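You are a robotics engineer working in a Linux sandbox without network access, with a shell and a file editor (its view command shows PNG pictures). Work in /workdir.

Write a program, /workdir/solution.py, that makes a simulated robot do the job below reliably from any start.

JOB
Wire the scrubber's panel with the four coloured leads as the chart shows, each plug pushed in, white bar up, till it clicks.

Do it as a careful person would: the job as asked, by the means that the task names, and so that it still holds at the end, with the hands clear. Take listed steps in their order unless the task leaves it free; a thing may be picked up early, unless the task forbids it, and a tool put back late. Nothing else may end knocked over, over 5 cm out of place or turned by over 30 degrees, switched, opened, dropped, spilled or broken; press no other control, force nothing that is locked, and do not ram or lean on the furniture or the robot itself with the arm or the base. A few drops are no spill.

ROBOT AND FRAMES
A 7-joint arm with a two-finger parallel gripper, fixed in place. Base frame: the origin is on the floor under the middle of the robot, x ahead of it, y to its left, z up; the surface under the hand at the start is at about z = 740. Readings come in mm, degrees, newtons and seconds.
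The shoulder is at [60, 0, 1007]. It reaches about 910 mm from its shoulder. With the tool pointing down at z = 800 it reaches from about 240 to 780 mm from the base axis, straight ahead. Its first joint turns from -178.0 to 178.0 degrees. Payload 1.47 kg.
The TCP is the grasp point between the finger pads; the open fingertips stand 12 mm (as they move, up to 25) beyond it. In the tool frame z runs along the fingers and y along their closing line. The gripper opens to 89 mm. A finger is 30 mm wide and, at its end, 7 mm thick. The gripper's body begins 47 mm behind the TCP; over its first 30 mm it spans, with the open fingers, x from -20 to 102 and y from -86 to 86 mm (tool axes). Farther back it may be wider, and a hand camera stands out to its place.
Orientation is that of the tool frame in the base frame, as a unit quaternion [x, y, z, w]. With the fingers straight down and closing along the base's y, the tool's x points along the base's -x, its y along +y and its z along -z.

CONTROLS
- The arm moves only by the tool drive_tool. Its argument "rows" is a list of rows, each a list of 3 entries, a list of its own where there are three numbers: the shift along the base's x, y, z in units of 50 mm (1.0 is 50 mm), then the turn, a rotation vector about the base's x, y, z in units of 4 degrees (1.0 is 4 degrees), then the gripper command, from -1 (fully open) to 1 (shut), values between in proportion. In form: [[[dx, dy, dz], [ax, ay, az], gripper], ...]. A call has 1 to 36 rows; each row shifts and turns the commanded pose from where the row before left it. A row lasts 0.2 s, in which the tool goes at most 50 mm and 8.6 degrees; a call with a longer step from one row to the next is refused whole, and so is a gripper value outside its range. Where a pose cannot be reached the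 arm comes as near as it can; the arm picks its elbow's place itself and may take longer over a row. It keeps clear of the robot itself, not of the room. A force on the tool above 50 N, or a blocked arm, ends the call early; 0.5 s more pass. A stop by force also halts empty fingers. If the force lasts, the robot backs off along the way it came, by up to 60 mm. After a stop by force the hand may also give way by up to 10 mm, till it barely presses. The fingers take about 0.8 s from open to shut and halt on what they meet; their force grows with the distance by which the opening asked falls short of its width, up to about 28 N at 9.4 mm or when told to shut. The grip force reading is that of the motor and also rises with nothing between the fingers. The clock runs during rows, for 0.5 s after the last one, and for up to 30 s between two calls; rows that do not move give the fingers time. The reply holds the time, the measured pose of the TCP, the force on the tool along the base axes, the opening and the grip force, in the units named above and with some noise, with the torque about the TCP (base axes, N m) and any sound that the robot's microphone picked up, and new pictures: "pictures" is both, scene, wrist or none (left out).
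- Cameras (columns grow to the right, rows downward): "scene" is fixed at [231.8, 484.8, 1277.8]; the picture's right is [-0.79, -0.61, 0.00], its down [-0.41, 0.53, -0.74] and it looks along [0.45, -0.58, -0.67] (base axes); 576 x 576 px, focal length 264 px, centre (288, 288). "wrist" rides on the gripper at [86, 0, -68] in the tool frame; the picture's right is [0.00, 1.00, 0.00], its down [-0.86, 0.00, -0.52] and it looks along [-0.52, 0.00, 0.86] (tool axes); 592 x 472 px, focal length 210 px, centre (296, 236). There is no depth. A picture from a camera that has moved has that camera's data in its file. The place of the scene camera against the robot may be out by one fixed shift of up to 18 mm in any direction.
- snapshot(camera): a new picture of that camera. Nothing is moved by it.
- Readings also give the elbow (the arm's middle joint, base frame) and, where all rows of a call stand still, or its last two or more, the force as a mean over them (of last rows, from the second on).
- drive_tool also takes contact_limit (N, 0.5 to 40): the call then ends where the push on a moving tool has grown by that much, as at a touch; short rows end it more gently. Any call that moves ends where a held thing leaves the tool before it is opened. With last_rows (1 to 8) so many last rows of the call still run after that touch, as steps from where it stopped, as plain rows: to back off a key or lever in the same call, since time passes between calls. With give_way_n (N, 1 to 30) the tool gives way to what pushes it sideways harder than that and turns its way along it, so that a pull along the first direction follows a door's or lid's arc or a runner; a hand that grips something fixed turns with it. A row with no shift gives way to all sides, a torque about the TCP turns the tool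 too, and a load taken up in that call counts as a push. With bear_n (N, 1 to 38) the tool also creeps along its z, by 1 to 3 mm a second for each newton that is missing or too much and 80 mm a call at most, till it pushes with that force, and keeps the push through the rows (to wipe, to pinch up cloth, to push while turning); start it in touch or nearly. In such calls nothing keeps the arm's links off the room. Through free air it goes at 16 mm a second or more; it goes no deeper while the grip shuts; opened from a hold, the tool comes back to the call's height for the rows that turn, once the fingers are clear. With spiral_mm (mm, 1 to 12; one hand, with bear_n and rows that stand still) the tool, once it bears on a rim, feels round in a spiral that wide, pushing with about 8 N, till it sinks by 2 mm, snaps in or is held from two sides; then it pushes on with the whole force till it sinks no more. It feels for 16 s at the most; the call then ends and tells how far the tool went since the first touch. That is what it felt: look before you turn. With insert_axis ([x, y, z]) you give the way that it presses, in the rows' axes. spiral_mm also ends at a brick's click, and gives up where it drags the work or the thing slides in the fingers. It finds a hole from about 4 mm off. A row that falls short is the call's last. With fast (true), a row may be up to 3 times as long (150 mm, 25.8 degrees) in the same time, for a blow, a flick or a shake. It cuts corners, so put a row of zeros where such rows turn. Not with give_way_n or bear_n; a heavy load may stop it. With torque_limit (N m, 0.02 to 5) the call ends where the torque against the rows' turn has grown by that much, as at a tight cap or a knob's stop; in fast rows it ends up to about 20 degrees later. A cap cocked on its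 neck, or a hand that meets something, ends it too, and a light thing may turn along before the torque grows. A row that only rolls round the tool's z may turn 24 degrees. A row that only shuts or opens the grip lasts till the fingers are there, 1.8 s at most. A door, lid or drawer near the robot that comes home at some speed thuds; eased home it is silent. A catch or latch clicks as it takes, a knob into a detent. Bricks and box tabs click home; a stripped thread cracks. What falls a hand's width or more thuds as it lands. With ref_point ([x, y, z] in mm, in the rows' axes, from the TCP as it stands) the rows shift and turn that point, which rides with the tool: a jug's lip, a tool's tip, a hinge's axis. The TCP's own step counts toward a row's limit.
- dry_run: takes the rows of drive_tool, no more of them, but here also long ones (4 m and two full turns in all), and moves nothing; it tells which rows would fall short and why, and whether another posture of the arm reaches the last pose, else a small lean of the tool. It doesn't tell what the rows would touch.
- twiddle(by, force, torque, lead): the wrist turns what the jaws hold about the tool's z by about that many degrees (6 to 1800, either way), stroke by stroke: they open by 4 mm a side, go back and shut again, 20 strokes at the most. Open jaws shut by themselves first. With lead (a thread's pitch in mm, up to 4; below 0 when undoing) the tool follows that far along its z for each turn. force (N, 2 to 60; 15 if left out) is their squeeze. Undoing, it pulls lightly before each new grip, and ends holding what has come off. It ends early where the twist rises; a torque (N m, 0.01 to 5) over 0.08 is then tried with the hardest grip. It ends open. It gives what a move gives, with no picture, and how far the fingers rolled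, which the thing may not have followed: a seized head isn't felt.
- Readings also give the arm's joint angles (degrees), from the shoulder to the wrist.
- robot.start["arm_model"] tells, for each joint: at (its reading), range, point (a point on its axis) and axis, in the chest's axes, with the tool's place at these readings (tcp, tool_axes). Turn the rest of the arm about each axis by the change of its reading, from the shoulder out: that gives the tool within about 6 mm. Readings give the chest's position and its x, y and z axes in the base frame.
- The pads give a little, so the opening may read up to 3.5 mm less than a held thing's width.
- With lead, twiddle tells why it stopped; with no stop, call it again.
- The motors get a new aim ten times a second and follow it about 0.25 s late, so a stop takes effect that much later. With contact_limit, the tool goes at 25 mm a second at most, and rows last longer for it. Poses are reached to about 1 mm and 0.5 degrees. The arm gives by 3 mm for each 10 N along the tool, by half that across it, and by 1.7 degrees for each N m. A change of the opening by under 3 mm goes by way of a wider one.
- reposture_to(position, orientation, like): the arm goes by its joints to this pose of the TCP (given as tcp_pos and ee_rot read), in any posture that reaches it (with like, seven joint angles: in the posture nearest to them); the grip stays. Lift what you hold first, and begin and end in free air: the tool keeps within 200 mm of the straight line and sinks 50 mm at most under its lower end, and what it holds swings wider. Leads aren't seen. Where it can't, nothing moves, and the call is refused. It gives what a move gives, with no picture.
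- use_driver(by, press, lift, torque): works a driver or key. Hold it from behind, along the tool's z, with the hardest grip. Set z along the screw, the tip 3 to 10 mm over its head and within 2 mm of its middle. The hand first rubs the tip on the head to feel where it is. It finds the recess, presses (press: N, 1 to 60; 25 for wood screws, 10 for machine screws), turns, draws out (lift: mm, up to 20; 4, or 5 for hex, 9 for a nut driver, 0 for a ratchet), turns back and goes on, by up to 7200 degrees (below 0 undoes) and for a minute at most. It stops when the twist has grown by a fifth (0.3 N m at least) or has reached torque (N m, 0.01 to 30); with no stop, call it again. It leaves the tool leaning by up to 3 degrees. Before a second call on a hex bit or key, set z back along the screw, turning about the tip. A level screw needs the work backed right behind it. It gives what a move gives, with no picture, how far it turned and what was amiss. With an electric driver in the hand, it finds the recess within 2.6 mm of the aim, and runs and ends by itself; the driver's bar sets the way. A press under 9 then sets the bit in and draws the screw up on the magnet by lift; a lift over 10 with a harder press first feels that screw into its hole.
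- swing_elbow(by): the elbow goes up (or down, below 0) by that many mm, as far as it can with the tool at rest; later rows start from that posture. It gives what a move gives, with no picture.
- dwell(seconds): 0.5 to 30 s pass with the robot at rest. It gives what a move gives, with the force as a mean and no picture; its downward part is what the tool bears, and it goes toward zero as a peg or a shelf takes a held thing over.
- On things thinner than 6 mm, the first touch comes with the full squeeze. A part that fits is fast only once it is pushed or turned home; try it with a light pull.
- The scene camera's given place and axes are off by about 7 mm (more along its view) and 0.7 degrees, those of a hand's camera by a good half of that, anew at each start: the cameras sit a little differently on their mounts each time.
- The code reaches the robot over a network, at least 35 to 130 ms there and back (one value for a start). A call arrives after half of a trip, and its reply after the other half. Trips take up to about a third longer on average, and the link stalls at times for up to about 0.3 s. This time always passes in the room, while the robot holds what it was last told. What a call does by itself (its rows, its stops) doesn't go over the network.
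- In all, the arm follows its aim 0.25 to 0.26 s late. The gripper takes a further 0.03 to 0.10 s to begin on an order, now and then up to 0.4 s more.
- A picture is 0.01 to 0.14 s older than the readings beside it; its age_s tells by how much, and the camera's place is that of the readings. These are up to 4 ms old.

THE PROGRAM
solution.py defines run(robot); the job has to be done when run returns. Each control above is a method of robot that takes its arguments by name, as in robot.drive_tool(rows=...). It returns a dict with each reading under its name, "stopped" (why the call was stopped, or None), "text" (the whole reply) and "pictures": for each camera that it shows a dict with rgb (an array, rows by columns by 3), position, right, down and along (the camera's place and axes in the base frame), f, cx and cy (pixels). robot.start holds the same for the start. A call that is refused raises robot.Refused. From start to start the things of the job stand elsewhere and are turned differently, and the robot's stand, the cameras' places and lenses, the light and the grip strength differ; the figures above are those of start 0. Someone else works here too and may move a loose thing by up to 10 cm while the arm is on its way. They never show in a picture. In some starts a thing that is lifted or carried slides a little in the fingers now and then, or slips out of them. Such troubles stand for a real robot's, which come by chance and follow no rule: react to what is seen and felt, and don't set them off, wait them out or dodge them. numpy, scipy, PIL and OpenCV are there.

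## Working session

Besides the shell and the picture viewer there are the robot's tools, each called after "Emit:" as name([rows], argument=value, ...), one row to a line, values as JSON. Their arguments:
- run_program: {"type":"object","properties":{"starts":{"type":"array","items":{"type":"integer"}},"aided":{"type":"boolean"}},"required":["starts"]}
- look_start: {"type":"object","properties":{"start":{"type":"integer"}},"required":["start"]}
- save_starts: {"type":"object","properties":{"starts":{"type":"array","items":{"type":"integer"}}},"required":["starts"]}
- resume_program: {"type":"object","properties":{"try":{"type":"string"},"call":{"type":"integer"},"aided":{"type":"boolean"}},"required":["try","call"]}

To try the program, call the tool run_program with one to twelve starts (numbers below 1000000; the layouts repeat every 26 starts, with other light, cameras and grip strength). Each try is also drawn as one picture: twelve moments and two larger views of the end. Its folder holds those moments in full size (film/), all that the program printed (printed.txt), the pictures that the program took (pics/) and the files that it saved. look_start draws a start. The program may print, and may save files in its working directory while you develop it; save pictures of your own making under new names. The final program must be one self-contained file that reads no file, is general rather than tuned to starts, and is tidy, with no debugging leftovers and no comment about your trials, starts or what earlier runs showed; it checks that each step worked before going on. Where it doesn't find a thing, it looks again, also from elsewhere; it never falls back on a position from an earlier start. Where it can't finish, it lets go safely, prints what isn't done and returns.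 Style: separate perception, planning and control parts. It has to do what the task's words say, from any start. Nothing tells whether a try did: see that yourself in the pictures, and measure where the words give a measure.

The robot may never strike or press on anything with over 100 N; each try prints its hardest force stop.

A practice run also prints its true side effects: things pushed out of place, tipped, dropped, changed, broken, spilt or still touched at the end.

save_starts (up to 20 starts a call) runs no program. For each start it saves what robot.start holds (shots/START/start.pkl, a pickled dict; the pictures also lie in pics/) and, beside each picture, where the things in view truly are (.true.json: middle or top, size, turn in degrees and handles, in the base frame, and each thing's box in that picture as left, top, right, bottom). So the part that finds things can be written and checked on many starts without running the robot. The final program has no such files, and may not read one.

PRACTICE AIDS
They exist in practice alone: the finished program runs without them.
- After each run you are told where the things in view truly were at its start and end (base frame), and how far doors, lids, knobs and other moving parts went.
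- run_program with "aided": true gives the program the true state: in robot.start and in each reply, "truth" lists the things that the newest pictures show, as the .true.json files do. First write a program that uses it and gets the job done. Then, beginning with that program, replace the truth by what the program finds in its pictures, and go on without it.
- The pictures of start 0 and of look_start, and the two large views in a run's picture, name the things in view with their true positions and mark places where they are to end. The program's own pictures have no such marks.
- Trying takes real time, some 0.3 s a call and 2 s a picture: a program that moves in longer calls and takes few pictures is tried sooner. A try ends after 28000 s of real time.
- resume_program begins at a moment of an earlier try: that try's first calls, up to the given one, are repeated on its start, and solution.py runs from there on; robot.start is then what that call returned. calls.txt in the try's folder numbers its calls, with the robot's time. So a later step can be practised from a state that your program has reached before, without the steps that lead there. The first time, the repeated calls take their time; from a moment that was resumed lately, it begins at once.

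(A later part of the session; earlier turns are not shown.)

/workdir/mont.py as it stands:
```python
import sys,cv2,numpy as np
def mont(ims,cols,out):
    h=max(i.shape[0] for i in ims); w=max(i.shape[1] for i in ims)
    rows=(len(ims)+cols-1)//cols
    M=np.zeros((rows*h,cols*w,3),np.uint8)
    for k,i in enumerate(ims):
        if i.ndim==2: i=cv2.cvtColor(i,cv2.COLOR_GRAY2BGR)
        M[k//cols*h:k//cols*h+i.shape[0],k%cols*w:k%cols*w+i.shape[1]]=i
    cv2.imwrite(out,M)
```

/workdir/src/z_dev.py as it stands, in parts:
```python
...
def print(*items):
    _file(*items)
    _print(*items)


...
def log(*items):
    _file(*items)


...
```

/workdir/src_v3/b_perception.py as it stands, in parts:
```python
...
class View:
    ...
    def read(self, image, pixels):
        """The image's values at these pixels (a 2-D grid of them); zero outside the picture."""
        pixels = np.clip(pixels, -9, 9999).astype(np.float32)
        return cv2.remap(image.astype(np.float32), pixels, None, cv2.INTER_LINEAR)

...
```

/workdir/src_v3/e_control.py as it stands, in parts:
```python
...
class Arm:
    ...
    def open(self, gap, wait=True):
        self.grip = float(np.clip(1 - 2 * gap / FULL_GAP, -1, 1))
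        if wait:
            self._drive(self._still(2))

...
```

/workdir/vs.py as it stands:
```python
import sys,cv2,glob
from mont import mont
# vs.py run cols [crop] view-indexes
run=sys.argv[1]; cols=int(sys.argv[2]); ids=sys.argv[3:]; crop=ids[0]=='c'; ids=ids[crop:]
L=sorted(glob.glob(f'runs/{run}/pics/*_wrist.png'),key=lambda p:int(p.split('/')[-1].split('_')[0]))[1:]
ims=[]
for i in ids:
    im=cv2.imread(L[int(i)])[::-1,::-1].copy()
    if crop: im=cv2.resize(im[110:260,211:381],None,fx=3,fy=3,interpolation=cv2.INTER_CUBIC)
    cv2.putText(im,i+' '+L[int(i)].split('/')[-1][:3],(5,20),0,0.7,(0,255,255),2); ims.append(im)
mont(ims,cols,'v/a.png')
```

View /workdir/v/a.png

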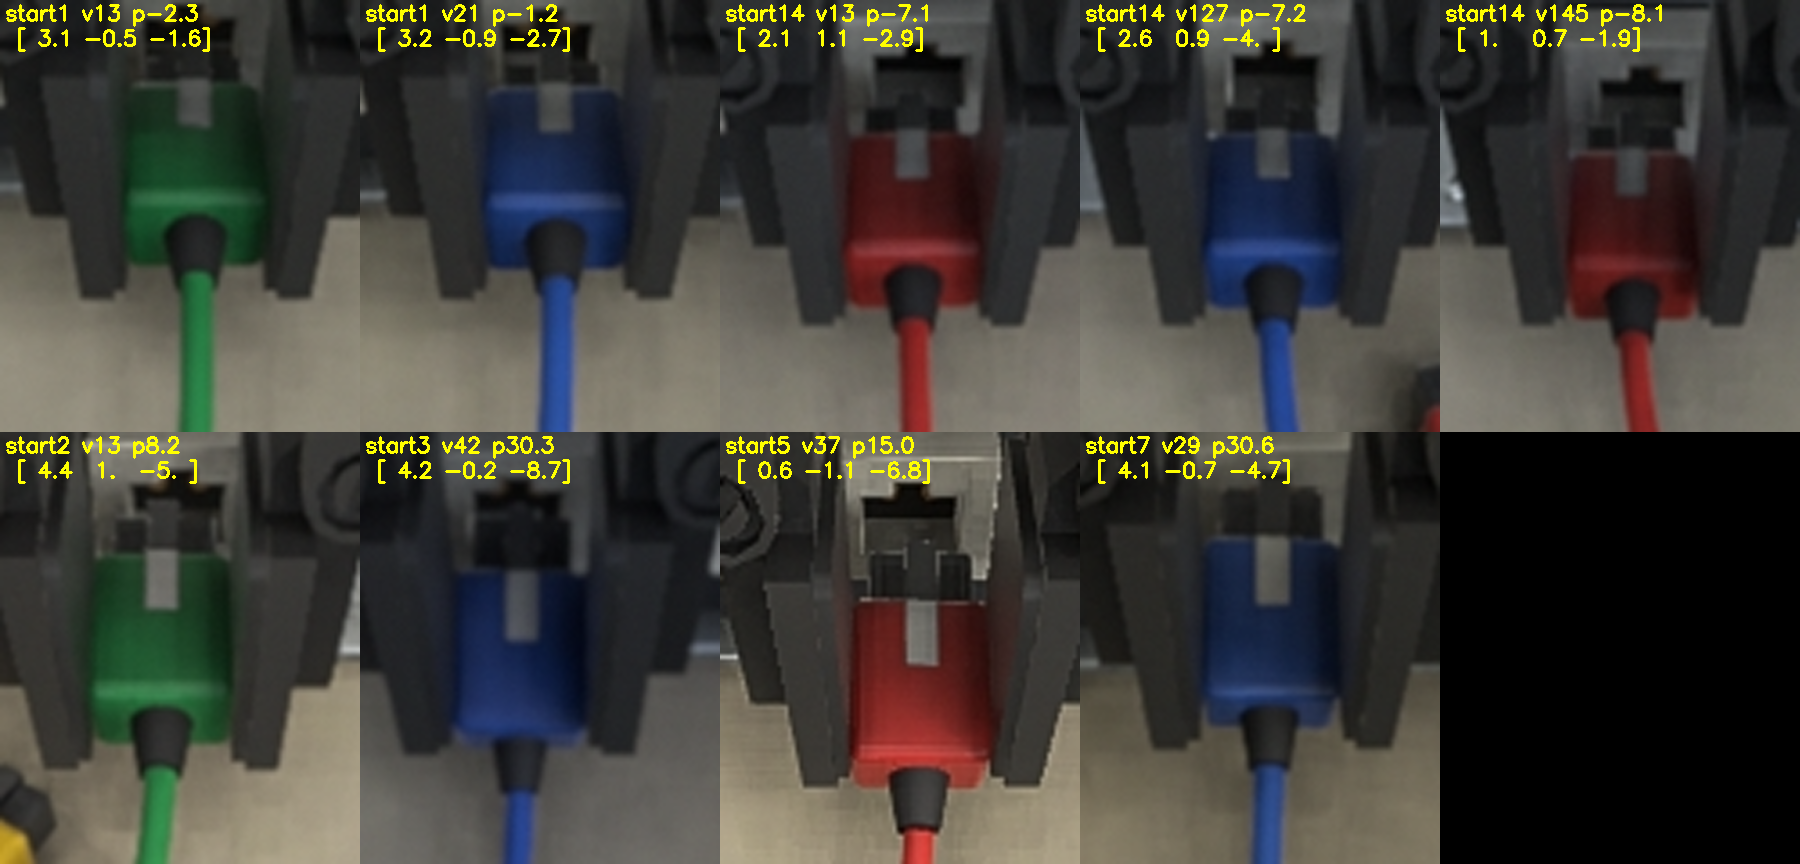

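```bash
cd /workdir && grep -v "option\|socket . \[" runs/014_start14/printed.txt | awk '/^SURVEY [2-9] /||/^SURVEY 1[0-4] /{p=1} /^SURVEY 15/{p=0} p' | cut -c1-150 | grep -v "heard snap\|touched\| at \[\|   down\|pushed\|wind wr" | head -120
```

```text
SURVEY 2 views 22 to 27 t 188.7 seated [7] clicked [7]
   plug red [-38.9 108.2   7.9] yaw -0.8 pitch -0.4 roll 5.1 match 0.86
   plug red [-25.8   3.6   8.2] yaw 6.4 pitch 0.6 roll 4.2 match 0.80
   plug yellow [-134.6 -190.7    8.3] yaw -14.5 pitch -0.1 roll 5.2 match 0.84
   plug yellow [-163.  -290.8    8.3] yaw -15.1 pitch 0.1 roll 1.1 match 0.84
   plug green [-80.  -79.7   8. ] yaw 46.8 pitch 0.8 roll 0.5 match 0.87
   plug blue [ 19.  391.1   7.9] yaw -21.0 pitch -0.9 roll 2.4 match 0.88
   plug blue [-21.2 295.3   8.4] yaw -21.4 pitch 0.9 roll 4.4 match 0.80
STEP insert yellow body -> 2 side 1 gap 36.0 cost 0.0/2.7 hand [-140. -189.   26.] [-14.   0.   0.] to [-39.  75.  59.] t 188.7
   close yellow [-135.  -190.5    8.3] yaw -14.0 pitch -0.1 roll 5.2 match 0.87
   gap 22.0 28.1 held [  5.1   0.  -19.4] [4, 49, -58, 108, 52, 54, 115]
   in hand: off [ 2.4  0.4 -2.5] pitch -4.3
      t 229.4  heard None stop stopped in row 6: the force on the tool changed by as much as was asked; the commanded pos [0.1, -0.5, 0.8]
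SURVEY 3 views 30 to 35 t 256.9 seated [2, 7] clicked [2, 7]
   plug yellow [-154.8 -188.1    8.7] yaw -70.5 pitch -0.1 roll 2.4 match 0.85
   plug green [-63.1  92.6  44. ] yaw 95.6 pitch 0.9 roll -20.8 match 0.78
   plug blue [ 19.2 391.    8.2] yaw -21.3 pitch -0.6 roll 2.4 match 0.88
   plug blue [-21.1 295.1   8.7] yaw -21.8 pitch -0.3 roll 2.1 match 0.83
SURVEY 4 views 36 to 42 t 299.6 seated [2, 7] clicked [2, 7]
   plug yellow [-154.6 -188.4    8. ] yaw -70.1 pitch -0.5 roll 3.9 match 0.82
   plug green [-62.   90.1  46.5] yaw 90.8 pitch -1.2 roll -39.2 match 0.83
   plug blue [ 19.2 391.    8.2] yaw -21.3 pitch -0.6 roll 2.4 match 0.88
   plug blue [-21.  295.4   8.3] yaw -21.6 pitch 0.9 roll 4.2 match 0.80
STEP insert blue body -> 4 side -1 gap 36.0 cost 0.8/1.8 hand [-29. 299.  28.] [-22.  -8.  -0.] to [-42. -25.  61.] t 299.6
   close blue [-21.2 295.3   8.2] yaw -21.4 pitch 0.9 roll 4.2 match 0.76
   gap 22.1 27.5 held [  6.2   0.  -20.4] [20, 21, -8, 129, -4, 24, -142]
      t 340.5  heard None stop stopped in row 2: the force on the tool changed by as much as was asked; the commanded pos [-2.9, 0.4, -0.1]
Setback with a blue plug: the arm was stopped: stopped in row 2: the force on the tool changed by as much as was asked; the commanded pose now lies on
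SURVEY 5 views 44 to 50 t 366.6 seated [2, 7] clicked [2, 7]
   plug red [-66.3 148.1   8.4] yaw 15.3 pitch 1.3 roll -3.4 match 0.51
   plug yellow [-154.6 -188.4    8. ] yaw -70.1 pitch -0.5 roll 3.9 match 0.81
   plug green [-62.1  89.8  46.1] yaw 90.5 pitch -2.5 roll -37.8 match 0.81
   plug blue [ 19.3 391.1   8. ] yaw -21.0 pitch -0.8 roll 2.8 match 0.89
   plug blue [-20.  297.7   8.2] yaw -20.3 pitch 1.1 roll 4.2 match 0.80
STEP insert yellow body -> 6 side 1 gap 36.0 cost 0.0/2.5 hand [-156. -183.   26.] [-70.   0.   0.] to [ -39. -190.   59.] t 366.6
   close yellow [-154.7 -188.3    8. ] yaw -70.1 pitch -0.5 roll 3.9 match 0.83
   gap 21.9 28.5 held [  5.3   0.  -18.3] [-163, -75, 98, 110, 78, 77, 159]
   in hand: off [ 2.1  1.2 -0.8] pitch -3.2
      t 433.7  heard None stop stopped in row 7: the force on the tool changed by as much as was asked; the commanded pos [0.9, 1.5, -0.7]
SURVEY 6 views 53 to 59 t 475.9 seated [2, 6, 7] clicked [2, 6, 7]
   plug green [-62.   90.2  46.8] yaw 90.4 pitch -1.3 roll -40.9 match 0.82
   plug blue [ 19.3 391.1   8. ] yaw -21.0 pitch -0.8 roll 2.8 match 0.87
   plug blue [-20.  297.7   8.2] yaw -20.3 pitch 1.1 roll 4.2 match 0.80
STEP insert blue body -> 4 side -1 gap 36.0 cost 0.0/4.3 hand [-25. 300.  26.] [-20.   0.   0.] to [-38. -25.  59.] t 475.9
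   close blue [-20.  297.6   8.2] yaw -20.0 pitch 1.2 roll 4.2 match 0.79
   gap 21.9 28.2 held [  5.7   0.  -19. ] [19, 24, -8, 122, 6, 35, -153]
      t 525.4  heard None stop stopped in row 2: the force on the tool changed by as much as was asked; the commanded pos [-2.3, 0.3, -1.7]
Setback with a blue plug: the arm was stopped: stopped in row 2: the force on the tool changed by as much as was asked; the commanded pose now lies on
SURVEY 7 views 61 to 67 t 551.5 seated [2, 6, 7] clicked [2, 6, 7]
   plug green [-61.8  89.9  46.1] yaw 90.0 pitch -2.4 roll -41.2 match 0.81
   plug blue [ 19.3 391.1   8. ] yaw -21.0 pitch -0.8 roll 2.8 match 0.89
   plug blue [-20.  299.    8.3] yaw -18.5 pitch 1.0 roll 4.1 match 0.81
STEP insert green body -> 5 side 1 gap 36.0 cost 6.5/7.0 hand [-76.  84.  63.] [ 90.   0. -41.] to [-39. -75.  62.] t 551.5
   close green [-62.   91.1  45.9] yaw 89.4 pitch -1.9 roll -41.2 match 0.88
   gap 22.5 27.7 held [  5.1   0.  -21.1] [100, -29, -117, 159, 14, -32, 46]
   in hand: off [ 2.9  1.  -3.9] pitch -2.0
      t 618.2  heard None stop stopped in row 8: the force on the tool changed by as much as was asked; the commanded pos [0.3, 0.1, -1.0]
SURVEY 8 views 70 to 76 t 655.9 seated [2, 5, 6, 7] clicked [2, 5, 6, 7]
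   plug red [-65.9 119.5   8.6] yaw 46.3 pitch 2.0 roll 4.5 match 0.54
   plug blue [ 19.3 391.1   8. ] yaw -21.0 pitch -0.8 roll 2.8 match 0.88
   plug blue [-19.7 299.2   8.1] yaw -18.7 pitch 1.2 roll 3.6 match 0.80
STEP insert blue body -> 4 side -1 gap 36.0 cost 0.8/7.8 hand [-28. 302.  28.] [-19.  -8.   0.] to [-41. -25.  61.] t 655.9
   close blue [-20.  299.1   8.1] yaw -18.3 pitch 1.3 roll 3.5 match 0.77
   gap 21.8 27.9 held [  5.8   0.  -20.8] [21, 21, -8, 128, -3, 24, -145]
      t 696.6  heard None stop stopped in row 2: the force on the tool changed by as much as was asked; the commanded pos [0.0, 0.4, -0.9]
Setback with a blue plug: the arm was stopped: stopped in row 2: the force on the tool changed by as much as was asked; the commanded pose now lies on
SURVEY 9 views 78 to 84 t 723.6 seated [2, 5, 6, 7] clicked [2, 5, 6, 7]
   plug red [-65.9 119.9   8.4] yaw 46.6 pitch 3.2 roll 4.5 match 0.51
   plug blue [ 19.3 391.1   8. ] yaw -21.0 pitch -0.8 roll 2.8 match 0.88
   plug blue [-21.4 301.5   8.6] yaw -16.9 pitch 0.9 roll 3.7 match 0.81
STEP insert blue body -> 4 side -1 gap 36.0 cost 0.0/9.8 hand [-27. 303.  26.] [-17.   0.   0.] to [-38. -25.  59.] t 723.6
   close blue [-21.6 301.3   8.6] yaw -16.8 pitch 1.0 roll 3.6 match 0.79
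   gap 22.2 27.8 held [  5.3   0.  -17.8] [134, -47, -118, 118, -55, 52, -115]
      t 766.9  heard None stop stopped in row 2: the force on the tool changed by as much as was asked; the commanded pos [-3.1, -0.3, -1.1]
Setback with a blue plug: the arm was stopped: stopped in row 2: the force on the tool changed by as much as was asked; the commanded pose now lies on
SURVEY 10 views 86 to 92 t 797.7 seated [2, 5, 6, 7] clicked [2, 5, 6, 7]
   plug red [-66.1 119.8   8.7] yaw 46.6 pitch 2.4 roll 4.5 match 0.51
   plug blue [ 19.3 391.1   8. ] yaw -21.0 pitch -0.8 roll 2.8 match 0.88
   plug blue [-20.  303.    8.1] yaw -16.4 pitch 1.0 roll 3.5 match 0.81
      remedy blue 4 ('lay', 'body', 3.8)
STEP lay blue body -> None side -1 gap 36.0 cost 0.0/12.3 hand [-25. 305.  26.] [-16.   0.   0.] to [-135.   94.   28.] t 797.7
   close blue [-20.  302.6   8.1] yaw -16.5 pitch 1.0 roll 3.5 match 0.80
   gap 22.0 28.0 held [  5.5   0.  -18.8] [135, -46, -118, 118, -55, 52, -115]
      t 843.2  heard None stop stopped in row 2: the force on the tool changed by as much as was asked; the commanded pos [0.6, 1.9, -0.3]
Setback with a blue plug: the arm was stopped: stopped in row 2: the force on the tool changed by as much as was asked; the commanded pose now lies on
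SURVEY 11 views 94 to 100 t 874.1 seated [2, 5, 6, 7] clicked [2, 5, 6, 7]
   plug red [-66.  119.8   8.7] yaw 46.6 pitch 2.9 roll 4.5 match 0.51
   plug blue [ 19.3 391.1   8. ] yaw -21.0 pitch -0.8 roll 2.8 match 0.87
   plug blue [-19.6 303.8   8.6] yaw -15.6 pitch 1.7 roll 5.1 match 0.81
      remedy blue 4 ('drag', 'body', 6.7)
STEP insert blue body -> 4 side -1 gap 36.0 cost 0.8/13.3 hand [-28. 306.  28.] [-16.  -8.  -0.] to [-41. -25.  61.] t 874.1
   close blue [-19.9 303.9   8.6] yaw -15.4 pitch 1.7 roll 5.1 match 0.78
   gap 22.1 27.7 held [  5.9   0.  -20.7] [136, -40, -121, 124, -61, 42, -109]
      t 918.5  heard None stop stopped in row 2: the force on the tool changed by as much as was asked; the commanded pos [0.9, -0.2, -0.8]
Setback with a blue plug: the arm was stopped: stopped in row 2: the force on the tool changed by as much as was asked; the commanded pose now lies on
SURVEY 12 views 102 to 108 t 949.0 seated [2, 5, 6, 7] clicked [2, 5, 6, 7]
   plug red [-65.8 119.7   8.5] yaw 46.1 pitch 3.0 roll 3.6 match 0.51
   plug blue [ 19.3 391.1   8. ] yaw -21.0 pitch -0.8 roll 2.8 match 0.88
   plug blue [-20.  305.9   8.4] yaw -14.8 pitch 1.1 roll 3.8 match 0.82
      remedy blue 4 ('drag', 'body', 6.7)
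STEP drag blue body -> None side -1 gap 36.0 cost 0.0/14.0 hand [-25. 307.  26.] [-15.   0.   0.] to [-69. 319.  28.] t 949.0
   close blue [-20.3 305.9   8.4] yaw -14.5 pitch 1.1 roll 3.8 match 0.79
   gap 22.1 27.9 held [  4.6   0.  -18.1] [135, -46, -118, 117, -54, 52, -117]
SURVEY 13 views 110 to 116 t 1024.1 seated [2, 5, 6, 7] clicked [2, 5, 6, 7]
   plug red [-66.  119.6   8.7] yaw 46.6 pitch 2.6 roll 4.4 match 0.51
   plug blue [ 19.3 391.1   8. ] yaw -21.0 pitch -0.8 roll 2.8 match 0.89
   plug blue [-61.9 315.3   7.8] yaw -19.5 pitch -0.2 roll 3.6 match 0.88
STEP insert blue body -> 4 side -1 gap 36.0 cost 0.0/0.8 hand [-67. 317.  26.] [-20.   0.   0.] to [-39. -25.  59.] t 1024.1
   close blue [-61.9 315.3   7.8] yaw -19.5 pitch -0.2 roll 3.6 match 0.88
   gap 22.1 28.3 held [  6.    0.  -17.1] [135, -38, -120, 127, -50, 44, -112]
   in hand: off [ 3.1  1.  -3.4] pitch -6.1
      t 1089.8  heard None stop stopped in row 7: the force on the tool changed by as much as was asked; the commanded pos [0.5, -0.7, -0.1]
SURVEY 14 views 119 to 125 t 1118.9 seated [2, 4, 5, 6, 7] clicked [2, 4, 5, 6, 7]
   plug red [-65.4 119.6   8.2] yaw 46.1 pitch 3.0 roll 2.6 match 0.51
   plug blue [-79.6 217.3   8.3] yaw 47.6 pitch 0.2 roll -1.1 match 0.87
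STEP insert blue body -> 1 side 1 gap 36.0 cost 0.0/0.5 hand [-83. 213.  26.] [48.  0.  0.] to [-38. 190.  59.] t 1118.9
   close blue [-79.7 217.2   8.3] yaw 47.6 pitch 0.2 roll -1.1 match 0.87
   gap 22.1 28.0 held [  5.1   0.  -18.3] [-5, 15, 7, 137, -3, 29, 136]
   in hand: off [ 2.6  0.9 -4. ] pitch -7.2
      t 1174.0  heard None stop stopped in row 9: the force on the tool changed by as much as was asked; the commanded pos [0.6, 0.3, -0.1]
```

```bash
cd /workdir && grep -v "option\|socket . \[" runs/014_start14/printed.txt | awk '/^SURVEY 15 /{p=1} p' | cut -c1-150 | grep -v "heard snap\|touched\| at \[\|   down\|pushed\|wind wr" | head -50; python3 vs.py 014_start14 3 24 25 33 34 122 123
```

```text
SURVEY 15 views 128 to 134 t 1208.3 seated [1, 2, 4, 5, 6, 7] clicked [1, 2, 4, 5, 6, 7]
   plug red [-65.9 119.7   8.7] yaw 46.5 pitch 2.2 roll 4.1 match 0.52
STEP insert red body -> 3 side 1 gap 36.0 cost 5.7/5.7 hand [-79. 106.  28.] [47. -8.  0.] to [-51.  25.  61.] t 1208.3
   close red [-66.  119.6   8.7] yaw 45.9 pitch 2.2 roll 4.1 match 0.53
   gap 22.1 27.7 held [ 15.    0.  -22.4] [26, 20, -39, 135, 39, 31, 89]
   in hand: off [-3.1  0.8  2.3] pitch -4.9
      t 1252.3  heard None stop stopped in row 8: the force on the tool changed by as much as was asked; the commanded pos [-1.5, 0.3, 0.3]
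SURVEY 16 views 137 to 143 t 1283.8 seated [1, 2, 3, 4, 5, 6, 7] clicked [1, 2, 3, 4, 5, 6, 7]
   plug red [-70.5 157.6   8.5] yaw 18.2 pitch 1.1 roll 4.8 match 0.86
      remedy red 0 ('lay', 'body', 13.0)
STEP insert red body -> 0 side 1 gap 27.0 cost 14.0/14.0 hand [-76. 156.  31.] [18.  0.  0.] to [-38. 290.  63.] t 1283.8
   close red [-70.6 157.8   8.5] yaw 18.5 pitch 1.1 roll 4.8 match 0.89
   gap 22.0 27.4 held [  6.2   0.  -23.3] [42, 22, -46, 134, 29, 34, 135]
   in hand: off [ 1.   0.7 -1.9] pitch -8.1
      t 1322.9  heard None stop stopped in row 8: the force on the tool changed by as much as was asked; the commanded pos [1.0, -1.2, -3.7]
SURVEY 17 views 146 to 150 t 1348.8 seated [0, 1, 2, 3, 4, 5, 6, 7] clicked [0, 1, 2, 3, 4, 5, 6, 7]
All eight plugs are home.
```

View /workdir/v/a.png

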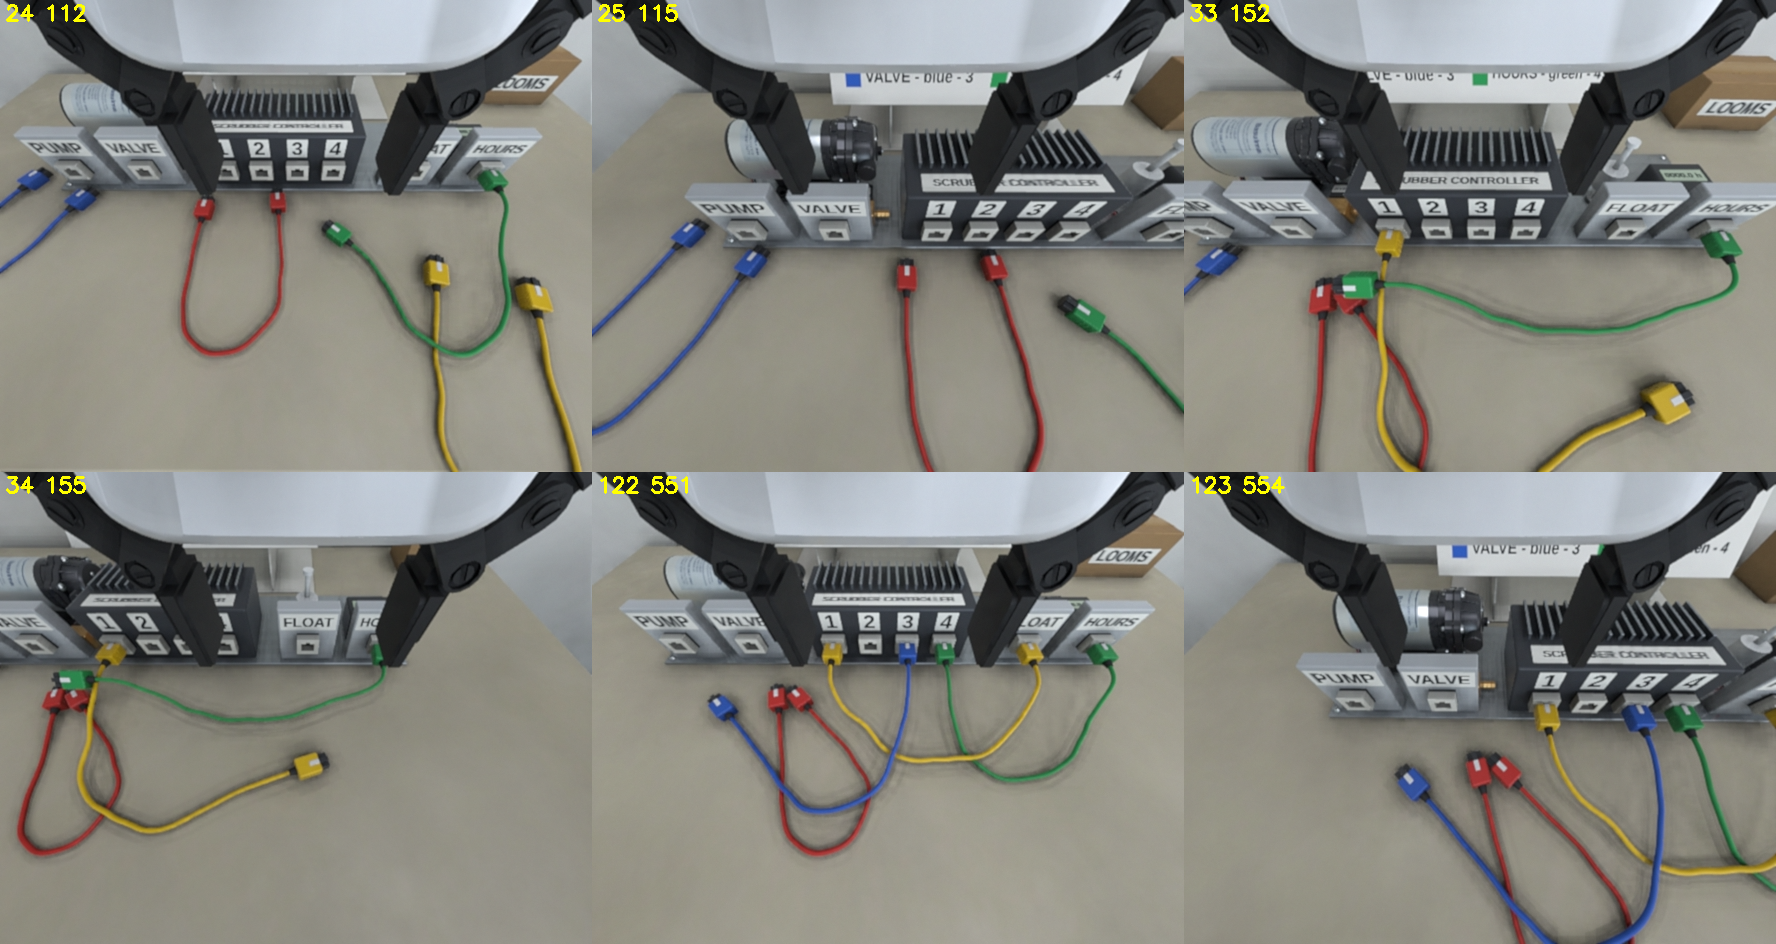

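```bash
cd /workdir && grep -v "socket . \[" runs/014_start2/printed.txt | awk '/^SURVEY 8 /{p=1} /^SURVEY 16/{p=0} p' | cut -c1-150 | grep -v "heard snap\|touched\| at \[\|   down\|pushed\|wind wr\|close" | head -70; grep -v "socket . \[" runs/014_start5/printed.txt | grep -B8 -A2 "STEP lay" | cut -c1-150 | grep -v "heard snap\|touched\| at \[\|   down\|pushed\|wind wr\|close" | head -50
```

```text
SURVEY 8 views 65 to 68 t 603.4 seated [1, 2, 3, 4, 6, 7] clicked [1, 2, 3, 4, 6, 7]
   plug red [-72.7 263.    7.9] yaw 49.5 pitch 1.1 roll -0.5 match 0.85
   plug green [-122.1   47.1   10.7] yaw 80.9 pitch -7.5 roll -1.6 match 0.91
      option red 0 regret 6.3 cover 0.0 burden 3.0 None
      option green 5 regret 0.0 cover 10.8 burden 0.0 59.9
      remedy green 5 ('drag', 'body', 22.9)
      remedy red 0 ('lay', 'body', 4.1)
STEP lay red body -> None side 1 gap 36.0 cost 0.0/18.8 hand [-76. 259.  26.] [49.  0.  0.] to [-75. 289.  28.] t 603.4
   gap 21.9 27.9 held [  5.8   0.  -18.9] [103, 52, -44, 90, 41, 55, 131]
SURVEY 9 views 70 to 73 t 645.7 seated [1, 2, 3, 4, 6, 7] clicked [1, 2, 3, 4, 6, 7]
   plug red [-61.5 287.4   8.9] yaw 55.1 pitch 2.4 roll 7.2 match 0.84
   plug green [-126.    64.    12.9] yaw 89.8 pitch -9.1 roll -15.5 match 0.88
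      option red 0 regret 7.9 cover 0.0 burden 2.1 None
      option green 5 regret 0.0 cover 0.0 burden 0.0 4.0
STEP insert green body -> 5 side 1 gap 31.0 cost 4.0/4.0 hand [-132.   63.   34.] [ 87.   9. -16.] to [-38. -75.  62.] t 645.7
   gap 22.3 27.4 held [  5.    0.  -20.8] [101, 29, -44, 132, 24, 15, 86]
   in hand: off [ 1.9  0.9 -6.5] pitch -0.9
      t 680.6  heard None stop stopped in row 8: the force on the tool changed by as much as was asked; the commanded pos [-1.2, -0.8, 0.0]
SURVEY 10 views 76 to 78 t 696.2 seated [1, 2, 3, 4, 5, 6, 7] clicked [1, 2, 3, 4, 5, 6, 7]
   plug red [-62.4 275.9   9. ] yaw 51.4 pitch 0.7 roll 1.6 match 0.89
      option red 0 regret 0.0 cover 0.0 burden 0.0 None
      remedy red 0 ('lay', 'body', 1.2)
STEP lay red body -> None side 1 gap 36.0 cost 0.0/10.7 hand [-66. 272.  26.] [51.  0.  0.] to [-75. 289.  27.] t 696.2
   gap 22.3 28.3 held [  5.4   0.  -18.1] [102, 54, -44, 86, 42, 57, 130]
SURVEY 11 views 80 to 82 t 732.9 seated [1, 2, 3, 4, 5, 6, 7] clicked [1, 2, 3, 4, 5, 6, 7]
   plug red [-66.6 278.7   8.6] yaw 51.3 pitch 0.9 roll 2.0 match 0.88
      option red 0 regret 0.0 cover 0.0 burden 0.0 None
      remedy red 0 ('lay', 'body', 1.2)
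STEP lay red body -> None side 1 gap 36.0 cost 0.0/10.7 hand [-70. 274.  26.] [51.  0.  0.] to [-75. 289.  27.] t 732.9
   gap 21.8 28.2 held [  6.2   0.  -17.6] [103, 55, -45, 86, 43, 58, 130]
SURVEY 12 views 84 to 86 t 767.8 seated [1, 2, 3, 4, 5, 6, 7] clicked [1, 2, 3, 4, 5, 6, 7]
   plug red [-61.8 273.8   8.8] yaw 48.5 pitch 1.1 roll 1.5 match 0.88
      option red 0 regret 0.0 cover 0.0 burden 0.0 None
      remedy red 0 ('lay', 'body', 1.2)
STEP lay red body -> None side 1 gap 36.0 cost 0.0/10.7 hand [-65. 270.  26.] [49.  0.  0.] to [-75. 289.  27.] t 767.8
   gap 22.1 27.7 held [  6.1   0.  -18.3] [103, 56, -46, 85, 44, 58, 132]
SURVEY 13 views 88 to 90 t 803.9 seated [1, 2, 3, 4, 5, 6, 7] clicked [1, 2, 3, 4, 5, 6, 7]
   plug red [-69.4 278.6   8.8] yaw 49.7 pitch 0.6 roll 2.3 match 0.87
      option red 0 regret 0.0 cover 0.0 burden 0.0 None
      remedy red 0 ('lay', 'body', 1.2)
STEP lay red body -> None side 1 gap 36.0 cost 0.0/10.7 hand [-73. 274.  26.] [50.  0.  0.] to [-75. 289.  27.] t 803.9
   gap 22.2 27.7 held [  6.    0.  -17.7] [105, 55, -47, 87, 45, 58, 131]
SURVEY 14 views 92 to 94 t 845.7 seated [1, 2, 3, 4, 5, 6, 7] clicked [1, 2, 3, 4, 5, 6, 7]
   plug red [-52.2 261.5   8.8] yaw 42.7 pitch 0.9 roll 1.2 match 0.88
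      option red 0 regret 0.0 cover 0.0 burden 0.0 2.0
STEP insert red body -> 0 side -1 gap 36.0 cost 0.8/2.0 hand [-59. 256.  28.] [43. -8. -0.] to [-42. 290.  60.] t 845.7
   gap 22.0 27.6 held [  5.4   0.  -20.3] [26, 56, 53, 93, -54, 50, -170]
   in hand: off [-0.1  0.1 -0.2] pitch -1.0
      t 881.5  heard None stop stopped in row 7: the force on the tool changed by as much as was asked; the commanded pos [0.8, -0.3, 1.7]
SURVEY 15 views 97 to 101 t 901.4 seated [0, 1, 2, 3, 4, 5, 6, 7] clicked [0, 1, 2, 3, 4, 5, 6, 7]
All eight plugs are home.
      t 594.3  heard None stop stopped in row 9: the force on the tool changed by as much as was asked; the commanded pos [-0.2, -0.4, -1.0]
SURVEY 8 views 66 to 68 t 610.0 seated [0, 1, 2, 3, 4, 5, 6] clicked [0, 1, 2, 3, 4, 5, 6]
   plug green [ -52.2 -160.6    8. ] yaw -6.2 pitch 0.4 roll 2.8 match 0.91
      option green 7 regret 0.0 cover 0.0 burden 0.0 22.5
      remedy green 7 ('lay', 'body', 14.7)
STEP lay green body -> None side 1 gap 31.0 cost 12.6/18.8 hand [ -52. -154.   33.] [ -4.  -8. -15.] to [ -70. -290.   36.] t 610.0
   gap 23.2 28.1 held [ -2.6   0.  -25.9] [43, 42, -22, 99, 4, 30, 164]
      t 639.7  heard None stop stopped in row 14: the force on the tool changed by as much as was asked; the commanded po [-0.2, -0.2, 0.4]
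SURVEY 9 views 70 to 72 t 651.3 seated [0, 1, 2, 3, 4, 5, 6] clicked [0, 1, 2, 3, 4, 5, 6]
   plug green [ -58.3 -298.9    9.3] yaw -55.4 pitch -7.1 roll 1.5 match 0.91
      option green 7 regret 0.0 cover 0.0 burden 0.0 None
      remedy green 7 ('lay', 'body', 3.4)
STEP lay green body -> None side -1 gap 36.0 cost 0.8/12.0 hand [ -62. -294.   27.] [-55.  -1.  -0.] to [ -77. -286.   26.] t 651.3
   gap 22.2 28.0 held [  5.8   0.  -18.7] [15, 61, -10, 57, 9, 62, -164]
SURVEY 10 views 74 to 76 t 699.0 seated [0, 1, 2, 3, 4, 5, 6] clicked [0, 1, 2, 3, 4, 5, 6]
   plug green [ -61.9 -292.2    9. ] yaw -55.5 pitch -6.7 roll 0.8 match 0.91
      option green 7 regret 0.0 cover 0.0 burden 0.0 None
      remedy green 7 ('lay', 'body', 3.4)
STEP lay green body -> None side -1 gap 36.0 cost 0.8/12.1 hand [ -65. -287.   27.] [-56.  -1.   0.] to [ -77. -316.   27.] t 699.0
```

```bash
cd /workdir && grep -v "socket . \[\|option" runs/014_start7/printed.txt | awk '/^SURVEY 2 /{p=1} /^SURVEY 12/{p=0} p' | cut -c1-140 | grep -v "heard snap\|touched\| at \[\|   down\|pushed\|wind wr\|close" | grep -v "plug \(red\|yellow\|green\)" | head -70; cat > lays.py <<'P'
import glob,re,os,numpy as np
SY=(290.0, 190.0, 75.0, 25.0, -25.0, -75.0, -190.0, -290.0); W='red blue yellow red blue green yellow green'.split()
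for run in sorted(glob.glob('runs/*_start*')):
    f=run+'/log.txt' if os.path.exists(run+'/log.txt') else run+'/printed.txt'
    if not os.path.exists(f): continue
    L=open(f).read().split('\n')
    for i,l in enumerate(L):
        if l.startswith('STEP lay'):
            col=l.split()[2]; to=np.array(re.findall(r'to \[(.*?)\]',l)[0].split(),float)
            j=i+1
            while j<len(L) and not L[j].startswith('SURVEY') and not L[j].startswith('Setback'): j+=1
            if j>=len(L) or L[j].startswith('Setback'): continue
            seated=eval(re.findall(r'seated (\[.*?\])',L[j])[0]); ps=[]
            j+=1
            while L[j].startswith('   plug'):
                if L[j].split()[1]==col: ps.append((np.array(re.findall(r'\[(.*?)\]',L[j])[0].split(),float),float(L[j].split('yaw')[1].split()[0])))
                j+=1
            ps.sort(key=lambda p:np.linalg.norm(p[0][:2]-to[:2]))
            part=[np.array([-12,SY[s],40]) for s in seated if W[s]==col] or [p[0] for p in ps[1:]]
            if ps and part: print(run[5:],col,'to',to[:2],'now',ps[0][0][:2],'yaw',ps[0][1],'rel partner',(ps[0][0]-part[0]).round())
P
python3 lays.py
```

```text
SURVEY 2 views 22 to 27 t 214.6 seated [0, 5] clicked [0, 5]
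   plug blue [-85.9 328.3   8.4] yaw 28.9 pitch 0.0 roll 2.8 match 0.89
   plug blue [-37.  236.5   8.4] yaw 28.5 pitch 0.4 roll 1.1 match 0.85
STEP insert blue body -> 4 side 1 gap 36.0 cost 0.8/0.8 hand [-45. 232.  28.] [29. -8.  0.] to [-42. -25.  61.] t 214.6
   gap 21.9 27.6 held [  6.1   0.  -20.5] [94, 37, -43, 116, 48, 37, 125]
   in hand: off [ 4.1 -0.7 -4.7] pitch 30.6
      t 266.1  heard None stop stopped in row 10: the force on the tool changed by as much as was asked; the commanded po [0.8, -0.5, 2.0]
Setback with a blue plug: the plug has slid too far in the fingers
SURVEY 3 views 30 to 35 t 293.8 seated [0, 5] clicked [0, 5]
   plug blue [-38.4 238.1  25.2] yaw 42.8 pitch 8.6 roll 6.1 match 0.61
   plug blue [-64.9 233.1   9.1] yaw -0.9 pitch 1.9 roll 6.9 match 0.56
STEP insert red body -> 3 side -1 gap 36.0 cost 1.4/3.4 hand [-47.  60.  29.] [-40. -14.   0.] to [-44.  25.  62.] t 293.8
   gap 21.9 27.7 held [  5.8   0.  -23.8] [47, 26, -11, 123, -8, 20, -140]
   in hand: off [-2.5 -0.1  3.3] pitch -0.6
      t 344.1  heard None stop stopped in row 7: the force on the tool changed by as much as was asked; the commanded pos [0.8, -1.2, 1.1]
SURVEY 4 views 38 to 42 t 367.2 seated [0, 3, 5] clicked [0, 3, 5]
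   plug blue [-49.2 228.1  17.9] yaw -169.4 pitch -29.9 roll -175.9 match 0.59
SURVEY 5 views 43 to 49 t 415.6 seated [0, 3, 5] clicked [0, 3, 5]
   plug blue [ -41.3 -679.5   26.8] yaw 117.4 pitch -50.2 roll 92.5 match 0.58
   plug blue [-50.5 227.6  19.8] yaw -172.3 pitch -33.9 roll -171.9 match 0.57
STEP insert yellow body -> 2 side 1 gap 36.0 cost 0.0/0.5 hand [ -56. -211.   26.] [-12.   0.   0.] to [-38.  75.  59.] t 415.6
   gap 21.8 27.9 held [  5.8   0.  -18.2] [7, 47, 3, 82, -3, 51, 159]
   in hand: off [ 1.4 -0.6 -1.7] pitch -3.4
      t 486.7  heard None stop stopped in row 6: the force on the tool changed by as much as was asked; the commanded pos [0.5, 0.1, 0.3]
SURVEY 6 views 52 to 57 t 517.4 seated [0, 2, 3, 5] clicked [0, 2, 3, 5]
   plug blue [-49.3 227.7  18.2] yaw -170.3 pitch -31.3 roll -178.9 match 0.60
   plug blue [-106.4 -647.8   71. ] yaw -70.9 pitch 22.9 roll -67.4 match 0.51
STEP insert yellow body -> 6 side 1 gap 36.0 cost 0.0/0.0 hand [-114. -188.   26.] [-56.   0.   0.] to [ -39. -190.   59.] t 517.4
   gap 22.3 27.5 held [  5.6   0.  -18.8] [50, 52, -52, 98, 48, 56, 170]
   in hand: off [ 0.9 -0.6 -1.8] pitch -4.7
      t 572.1  heard None stop stopped in row 8: the force on the tool changed by as much as was asked; the commanded pos [0.4, -0.2, -2.2]
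SURVEY 7 views 60 to 66 t 608.1 seated [0, 2, 3, 5, 6] clicked [0, 2, 3, 5, 6]
   plug blue [-49.2 227.9  18.2] yaw -169.6 pitch -33.4 roll -177.2 match 0.59
   plug blue [ -71.8 -701.9   29.1] yaw 108.6 pitch -29.8 roll 90.4 match 0.59
STEP insert green body -> 7 side 1 gap 36.0 cost 2.4/2.4 hand [ -48. -137.   29.] [ 14. -14.   0.] to [ -44. -290.   62.] t 608.1
   gap 21.8 27.8 held [  4.9   0.  -23.7] [10, 36, 4, 104, 14, 30, 123]
   in hand: off [-0.6 -0.8  2. ] pitch 0.1
      t 665.8  heard None stop stopped in row 7: the force on the tool changed by as much as was asked; the commanded pos [-1.0, -1.2, -0.1]
SURVEY 8 views 69 to 74 t 693.1 seated [0, 2, 3, 5, 6, 7] clicked [0, 2, 3, 5, 6, 7]
   plug blue [-49.6 227.9  17.7] yaw -170.2 pitch -32.3 roll -178.8 match 0.59
   plug blue [-108.3 -652.6   76.5] yaw 89.4 pitch -36.1 roll 97.1 match 0.55
      remedy blue 4 None
      remedy blue 1 None
SURVEY 9 views 75 to 81 t 757.2 seated [0, 2, 3, 5, 6, 7] clicked [0, 2, 3, 5, 6, 7]
   plug blue [-50.2 227.6  19.5] yaw -171.1 pitch -30.6 roll -171.1 match 0.59
      remedy blue 1 None
SURVEY 10 views 82 to 88 t 808.4 seated [0, 2, 3, 5, 6, 7] clicked [0, 2, 3, 5, 6, 7]
   plug blue [-49.4 227.3  19. ] yaw -167.7 pitch -32.1 roll -176.0 match 0.58
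   plug blue [-152.5  706.     7.7] yaw 75.4 pitch 4.9 roll -178.5 match 0.57
      remedy blue 4 None
      remedy blue 1 ('roll', 'boot', 5.7)
STEP roll blue boot -> None side 1 gap 16.0 cost 0.0/31.3 hand [-154.  675.   29.] [75.  0. 18.] to [-177.  681.   29.] t 808.4
Setback with a blue plug: out of reach
SURVEY 11 views 89 to 94 t 873.3 seated [0, 2, 3, 5, 6, 7] clicked [0, 2, 3, 5, 6, 7]
   plug blue [-286.8  576.7   58. ] yaw -58.5 pitch -13.1 roll -103.4 match 0.78
   plug blue [-50.6 229.5  21.5] yaw -166.7 pitch -33.0 roll 176.1 match 0.59
      remedy blue 4 None
      remedy blue 1 ('roll', 'boot', 2.1)
STEP roll blue boot -> None side 1 gap 16.0 cost 0.0/31.6 hand [-299.  605.   71.] [121.   0.  18.] to [-312.  597.   67.] t 873.3
Setback with a blue plug: out of reach
009_start21 yellow to [ -60. -170.] now [ -71.3 -159.5] yaw -44.8 rel partner [ -59. -234.  -32.]
014_start1 yellow to [-138.  -45.] now [-92.3 -49.8] yaw 26.5 rel partner [-61. 316.   3.]
014_start10 yellow to [ -94. -196.] now [-100.6 -185.6] yaw -58.1 rel partner [ -89. -261.  -32.]
014_start11 yellow to [ -75. -189.] now [ -56.3 -163.2] yaw -34.2 rel partner [ -44. -238.  -30.]
014_start12 yellow to [-135. -159.] now [-117.7 -157.4] yaw -50.7 rel partner [-106. -232.  -30.]
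014_start2 red to [-83. 257.] now [-72.7 263. ] yaw 49.5 rel partner [-61. 238. -32.]
014_start2 red to [-75. 289.] now [-61.5 287.4] yaw 55.1 rel partner [-50. 262. -31.]
014_start2 red to [-75. 289.] now [-66.6 278.7] yaw 51.3 rel partner [-55. 254. -31.]
014_start2 red to [-75. 289.] now [-61.8 273.8] yaw 48.5 rel partner [-50. 249. -31.]
014_start2 red to [-75. 289.] now [-69.4 278.6] yaw 49.7 rel partner [-57. 254. -31.]
014_start2 red to [-75. 289.] now [-52.2 261.5] yaw 42.7 rel partner [-40. 236. -31.]
014_start5 green to [ -70. -290.] now [ -58.3 -298.9] yaw -55.4 rel partner [ -46. -224.  -31.]
014_start5 green to [ -77. -286.] now [ -61.9 -292.2] yaw -55.5 rel partner [ -50. -217.  -31.]
014_start5 green to [ -77. -316.] now [ -17.1 -292.8] yaw -43.0 rel partner [  -5. -218.  -30.]
014_start6 yellow to [-195. -129.] now [-167.8 -137.9] yaw -67.3 rel partner [-156. -213.  -32.]
014_start6 yellow to [ -83. -157.] now [ -70.  -159.8] yaw -30.1 rel partner [ -58. -235.  -31.]
014_start8 yellow to [ -61. -165.] now [ -69.3 -156.7] yaw -43.1 rel partner [ -57. -232.  -32.]
```

```bash
cd /workdir && for s in 11 12; do echo == $s; grep -v "socket . \[\|option" runs/014_start$s/printed.txt | grep -B9 -A4 "heard pop\|left the tool" | cut -c1-150 | grep -v "heard snap\|touched\| at \[\|pushed\|wind wr\|close" | head -60; done
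```

```text
== 11
SURVEY 7 views 53 to 55 t 474.6 seated [0, 1, 2, 4, 5, 7] clicked [0, 1, 2, 4, 5, 7]
   plug red [-34.5  68.2   8. ] yaw -26.0 pitch -1.4 roll 3.6 match 0.83
   plug yellow [-182.7 -183.9    8.8] yaw -81.2 pitch 1.1 roll 5.0 match 0.81
      remedy red 3 ('drag', 'cable', 14.7)
STEP drag red cable -> None side 1 gap 22.0 cost 4.5/18.8 hand [-114.  109.   25.] [-26.   0.   0.] to [-218.  101.   26.] t 474.6
   down [ 0.3 -0.1  0.6]
   gap 4.2 21.8 held [ 88.6   0.  -17.9] [80, 46, -76, 138, 64, 51, 163]
      t 493.7  heard None stop stopped in row 5: the force on the tool changed by as much as was asked; the commanded pos [3.4, 1.7, 1.6]
Setback with a red plug: the arm was stopped: stopped in row 5: the force on the tool changed by as much as was asked; the commanded pose now lies on 
      t 498.8  heard pop stop None [0.1, 0.2, -0.5]
SURVEY 8 views 56 to 58 t 505.2 seated [0, 1, 2, 4, 5, 7] clicked []
   plug red [-163.4   95.8   12.5] yaw -64.1 pitch -8.0 roll 0.8 match 0.87
   plug yellow [-182.7 -183.9    8.8] yaw -81.2 pitch 1.1 roll 5.0 match 0.80
STEP press red body -> 0 side 1 gap 31.0 cost 1.0/1.0 hand [-18. 290.  58.] [0. 0. 0.] to [] t 505.2
== 12
   plug yellow [-169.7 -220.8    8.4] yaw 21.5 pitch -0.2 roll 0.5 match 0.87
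   plug yellow [-132.3 -317.5    8.5] yaw 22.1 pitch 0.6 roll 2.6 match 0.83
   plug green [-51.9 -73.4   7.9] yaw 36.0 pitch 0.6 roll 1.1 match 0.88
   plug blue [-193.3  284.6    8.1] yaw -4.8 pitch -3.3 roll 4.3 match 0.89
   plug blue [-197.6  204.8   10.8] yaw 3.2 pitch -4.0 roll -1.1 match 0.88
STEP insert blue body -> 4 side 1 gap 36.0 cost 0.0/0.6 hand [-203.  205.   28.] [3. 0. 0.] to [-40. -25.  58.] t 263.9
   down [-1.1 -0.1 -0.5]
   gap 21.8 28.2 held [  6.5   0.  -18.4] [125, 38, -66, 132, 53, 45, 152]
      t 282.2  heard None stop stopped in row 4: the held thing left the tool; the commanded pose is now the measured one [0.3, -1.5, 0.3]
Setback with a blue plug: the arm was stopped: stopped in row 4: the held thing left the tool; the commanded pose is now the measured one
SURVEY 4 views 37 to 42 t 309.6 seated [0, 3, 7] clicked [0, 3, 7]
   plug yellow [-132.4 -317.3    8.8] yaw 21.7 pitch 0.6 roll 1.0 match 0.86
   plug yellow [-169.7 -220.7    8.2] yaw 21.6 pitch -0.4 roll 1.0 match 0.84
--
   plug yellow [-153.1 -206.3    8.6] yaw 21.0 pitch -0.7 roll 2.8 match 0.86
      remedy yellow 2 ('lay', 'body', 3.7)
STEP lay yellow body -> None side -1 gap 36.0 cost 1.5/12.2 hand [-144. -203.   26.] [-159.    0.    0.] to [-120.  -45.   28.] t 486.8
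   down [-0.7 -0.5 -1.1]
   gap 22.0 28.4 held [  9.2   0.  -16.7] [18, 36, -7, 101, 6, 43, -57]
      t 524.0  heard None stop stopped in row 13: the force on the tool changed by as much as was asked; the commanded po [4.6, -0.9, -0.8]
Setback with a yellow plug: the arm was stopped: stopped in row 13: the force on the tool changed by as much as was asked; the commanded pose now lies
      t 542.1  heard pop stop None [0.1, 0.8, -0.3]
SURVEY 8 views 66 to 69 t 552.1 seated [0, 1, 3, 4, 5] clicked [0, 1, 3, 4, 5]
   plug yellow [-148.3 -203.     9.1] yaw 16.0 pitch 0.5 roll 9.3 match 0.81
   plug yellow [-139.2 -293.8    8.3] yaw 16.1 pitch 0.5 roll 0.8 match 0.81
   plug green [ -91.9 -284.3    9.7] yaw -42.6 pitch -8.2 roll 3.7 match 0.80
```

```bash
cd /workdir && python3 vs.py 014_start11 3 53 54 55 56 57 58; cp v/a.png v/b.png; grep -n "^SURVEY [67] " runs/014_start12/printed.txt; python3 vs.py 014_start12 3 62 63 64 65 67 68; awk '$2>485 && $2<545' runs/014_start12/calls.txt | cut -c1-200
```

```text
159:SURVEY 6 views 53 to 58 t 435.7 seated [0, 3, 4, 5, 7] clicked [0, 3, 4, 5, 7]
181:SURVEY 7 views 61 to 64 t 486.8 seated [0, 1, 3, 4, 5, 7] clicked [0, 1, 3, 4, 5, 7]
255 485.9 s drive_tool
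256 486.8 s drive_tool
257 495.2 s drive_tool
258 498.2 s drive_tool
259 504.1 s reposture_to
260 504.2 s dry_run
261 508.1 s drive_tool
262 508.9 s drive_tool
263 513.0 s drive_tool
264 514.8 s drive_tool
265 524.0 s drive_tool
266 531.1 s drive_tool
267 534.3 s drive_tool
268 535.5 s drive_tool
269 537.3 s drive_tool
270 537.4 s dry_run
271 542.1 s drive_tool
272 542.9 s drive_tool
273 543.1 s dry_run
```

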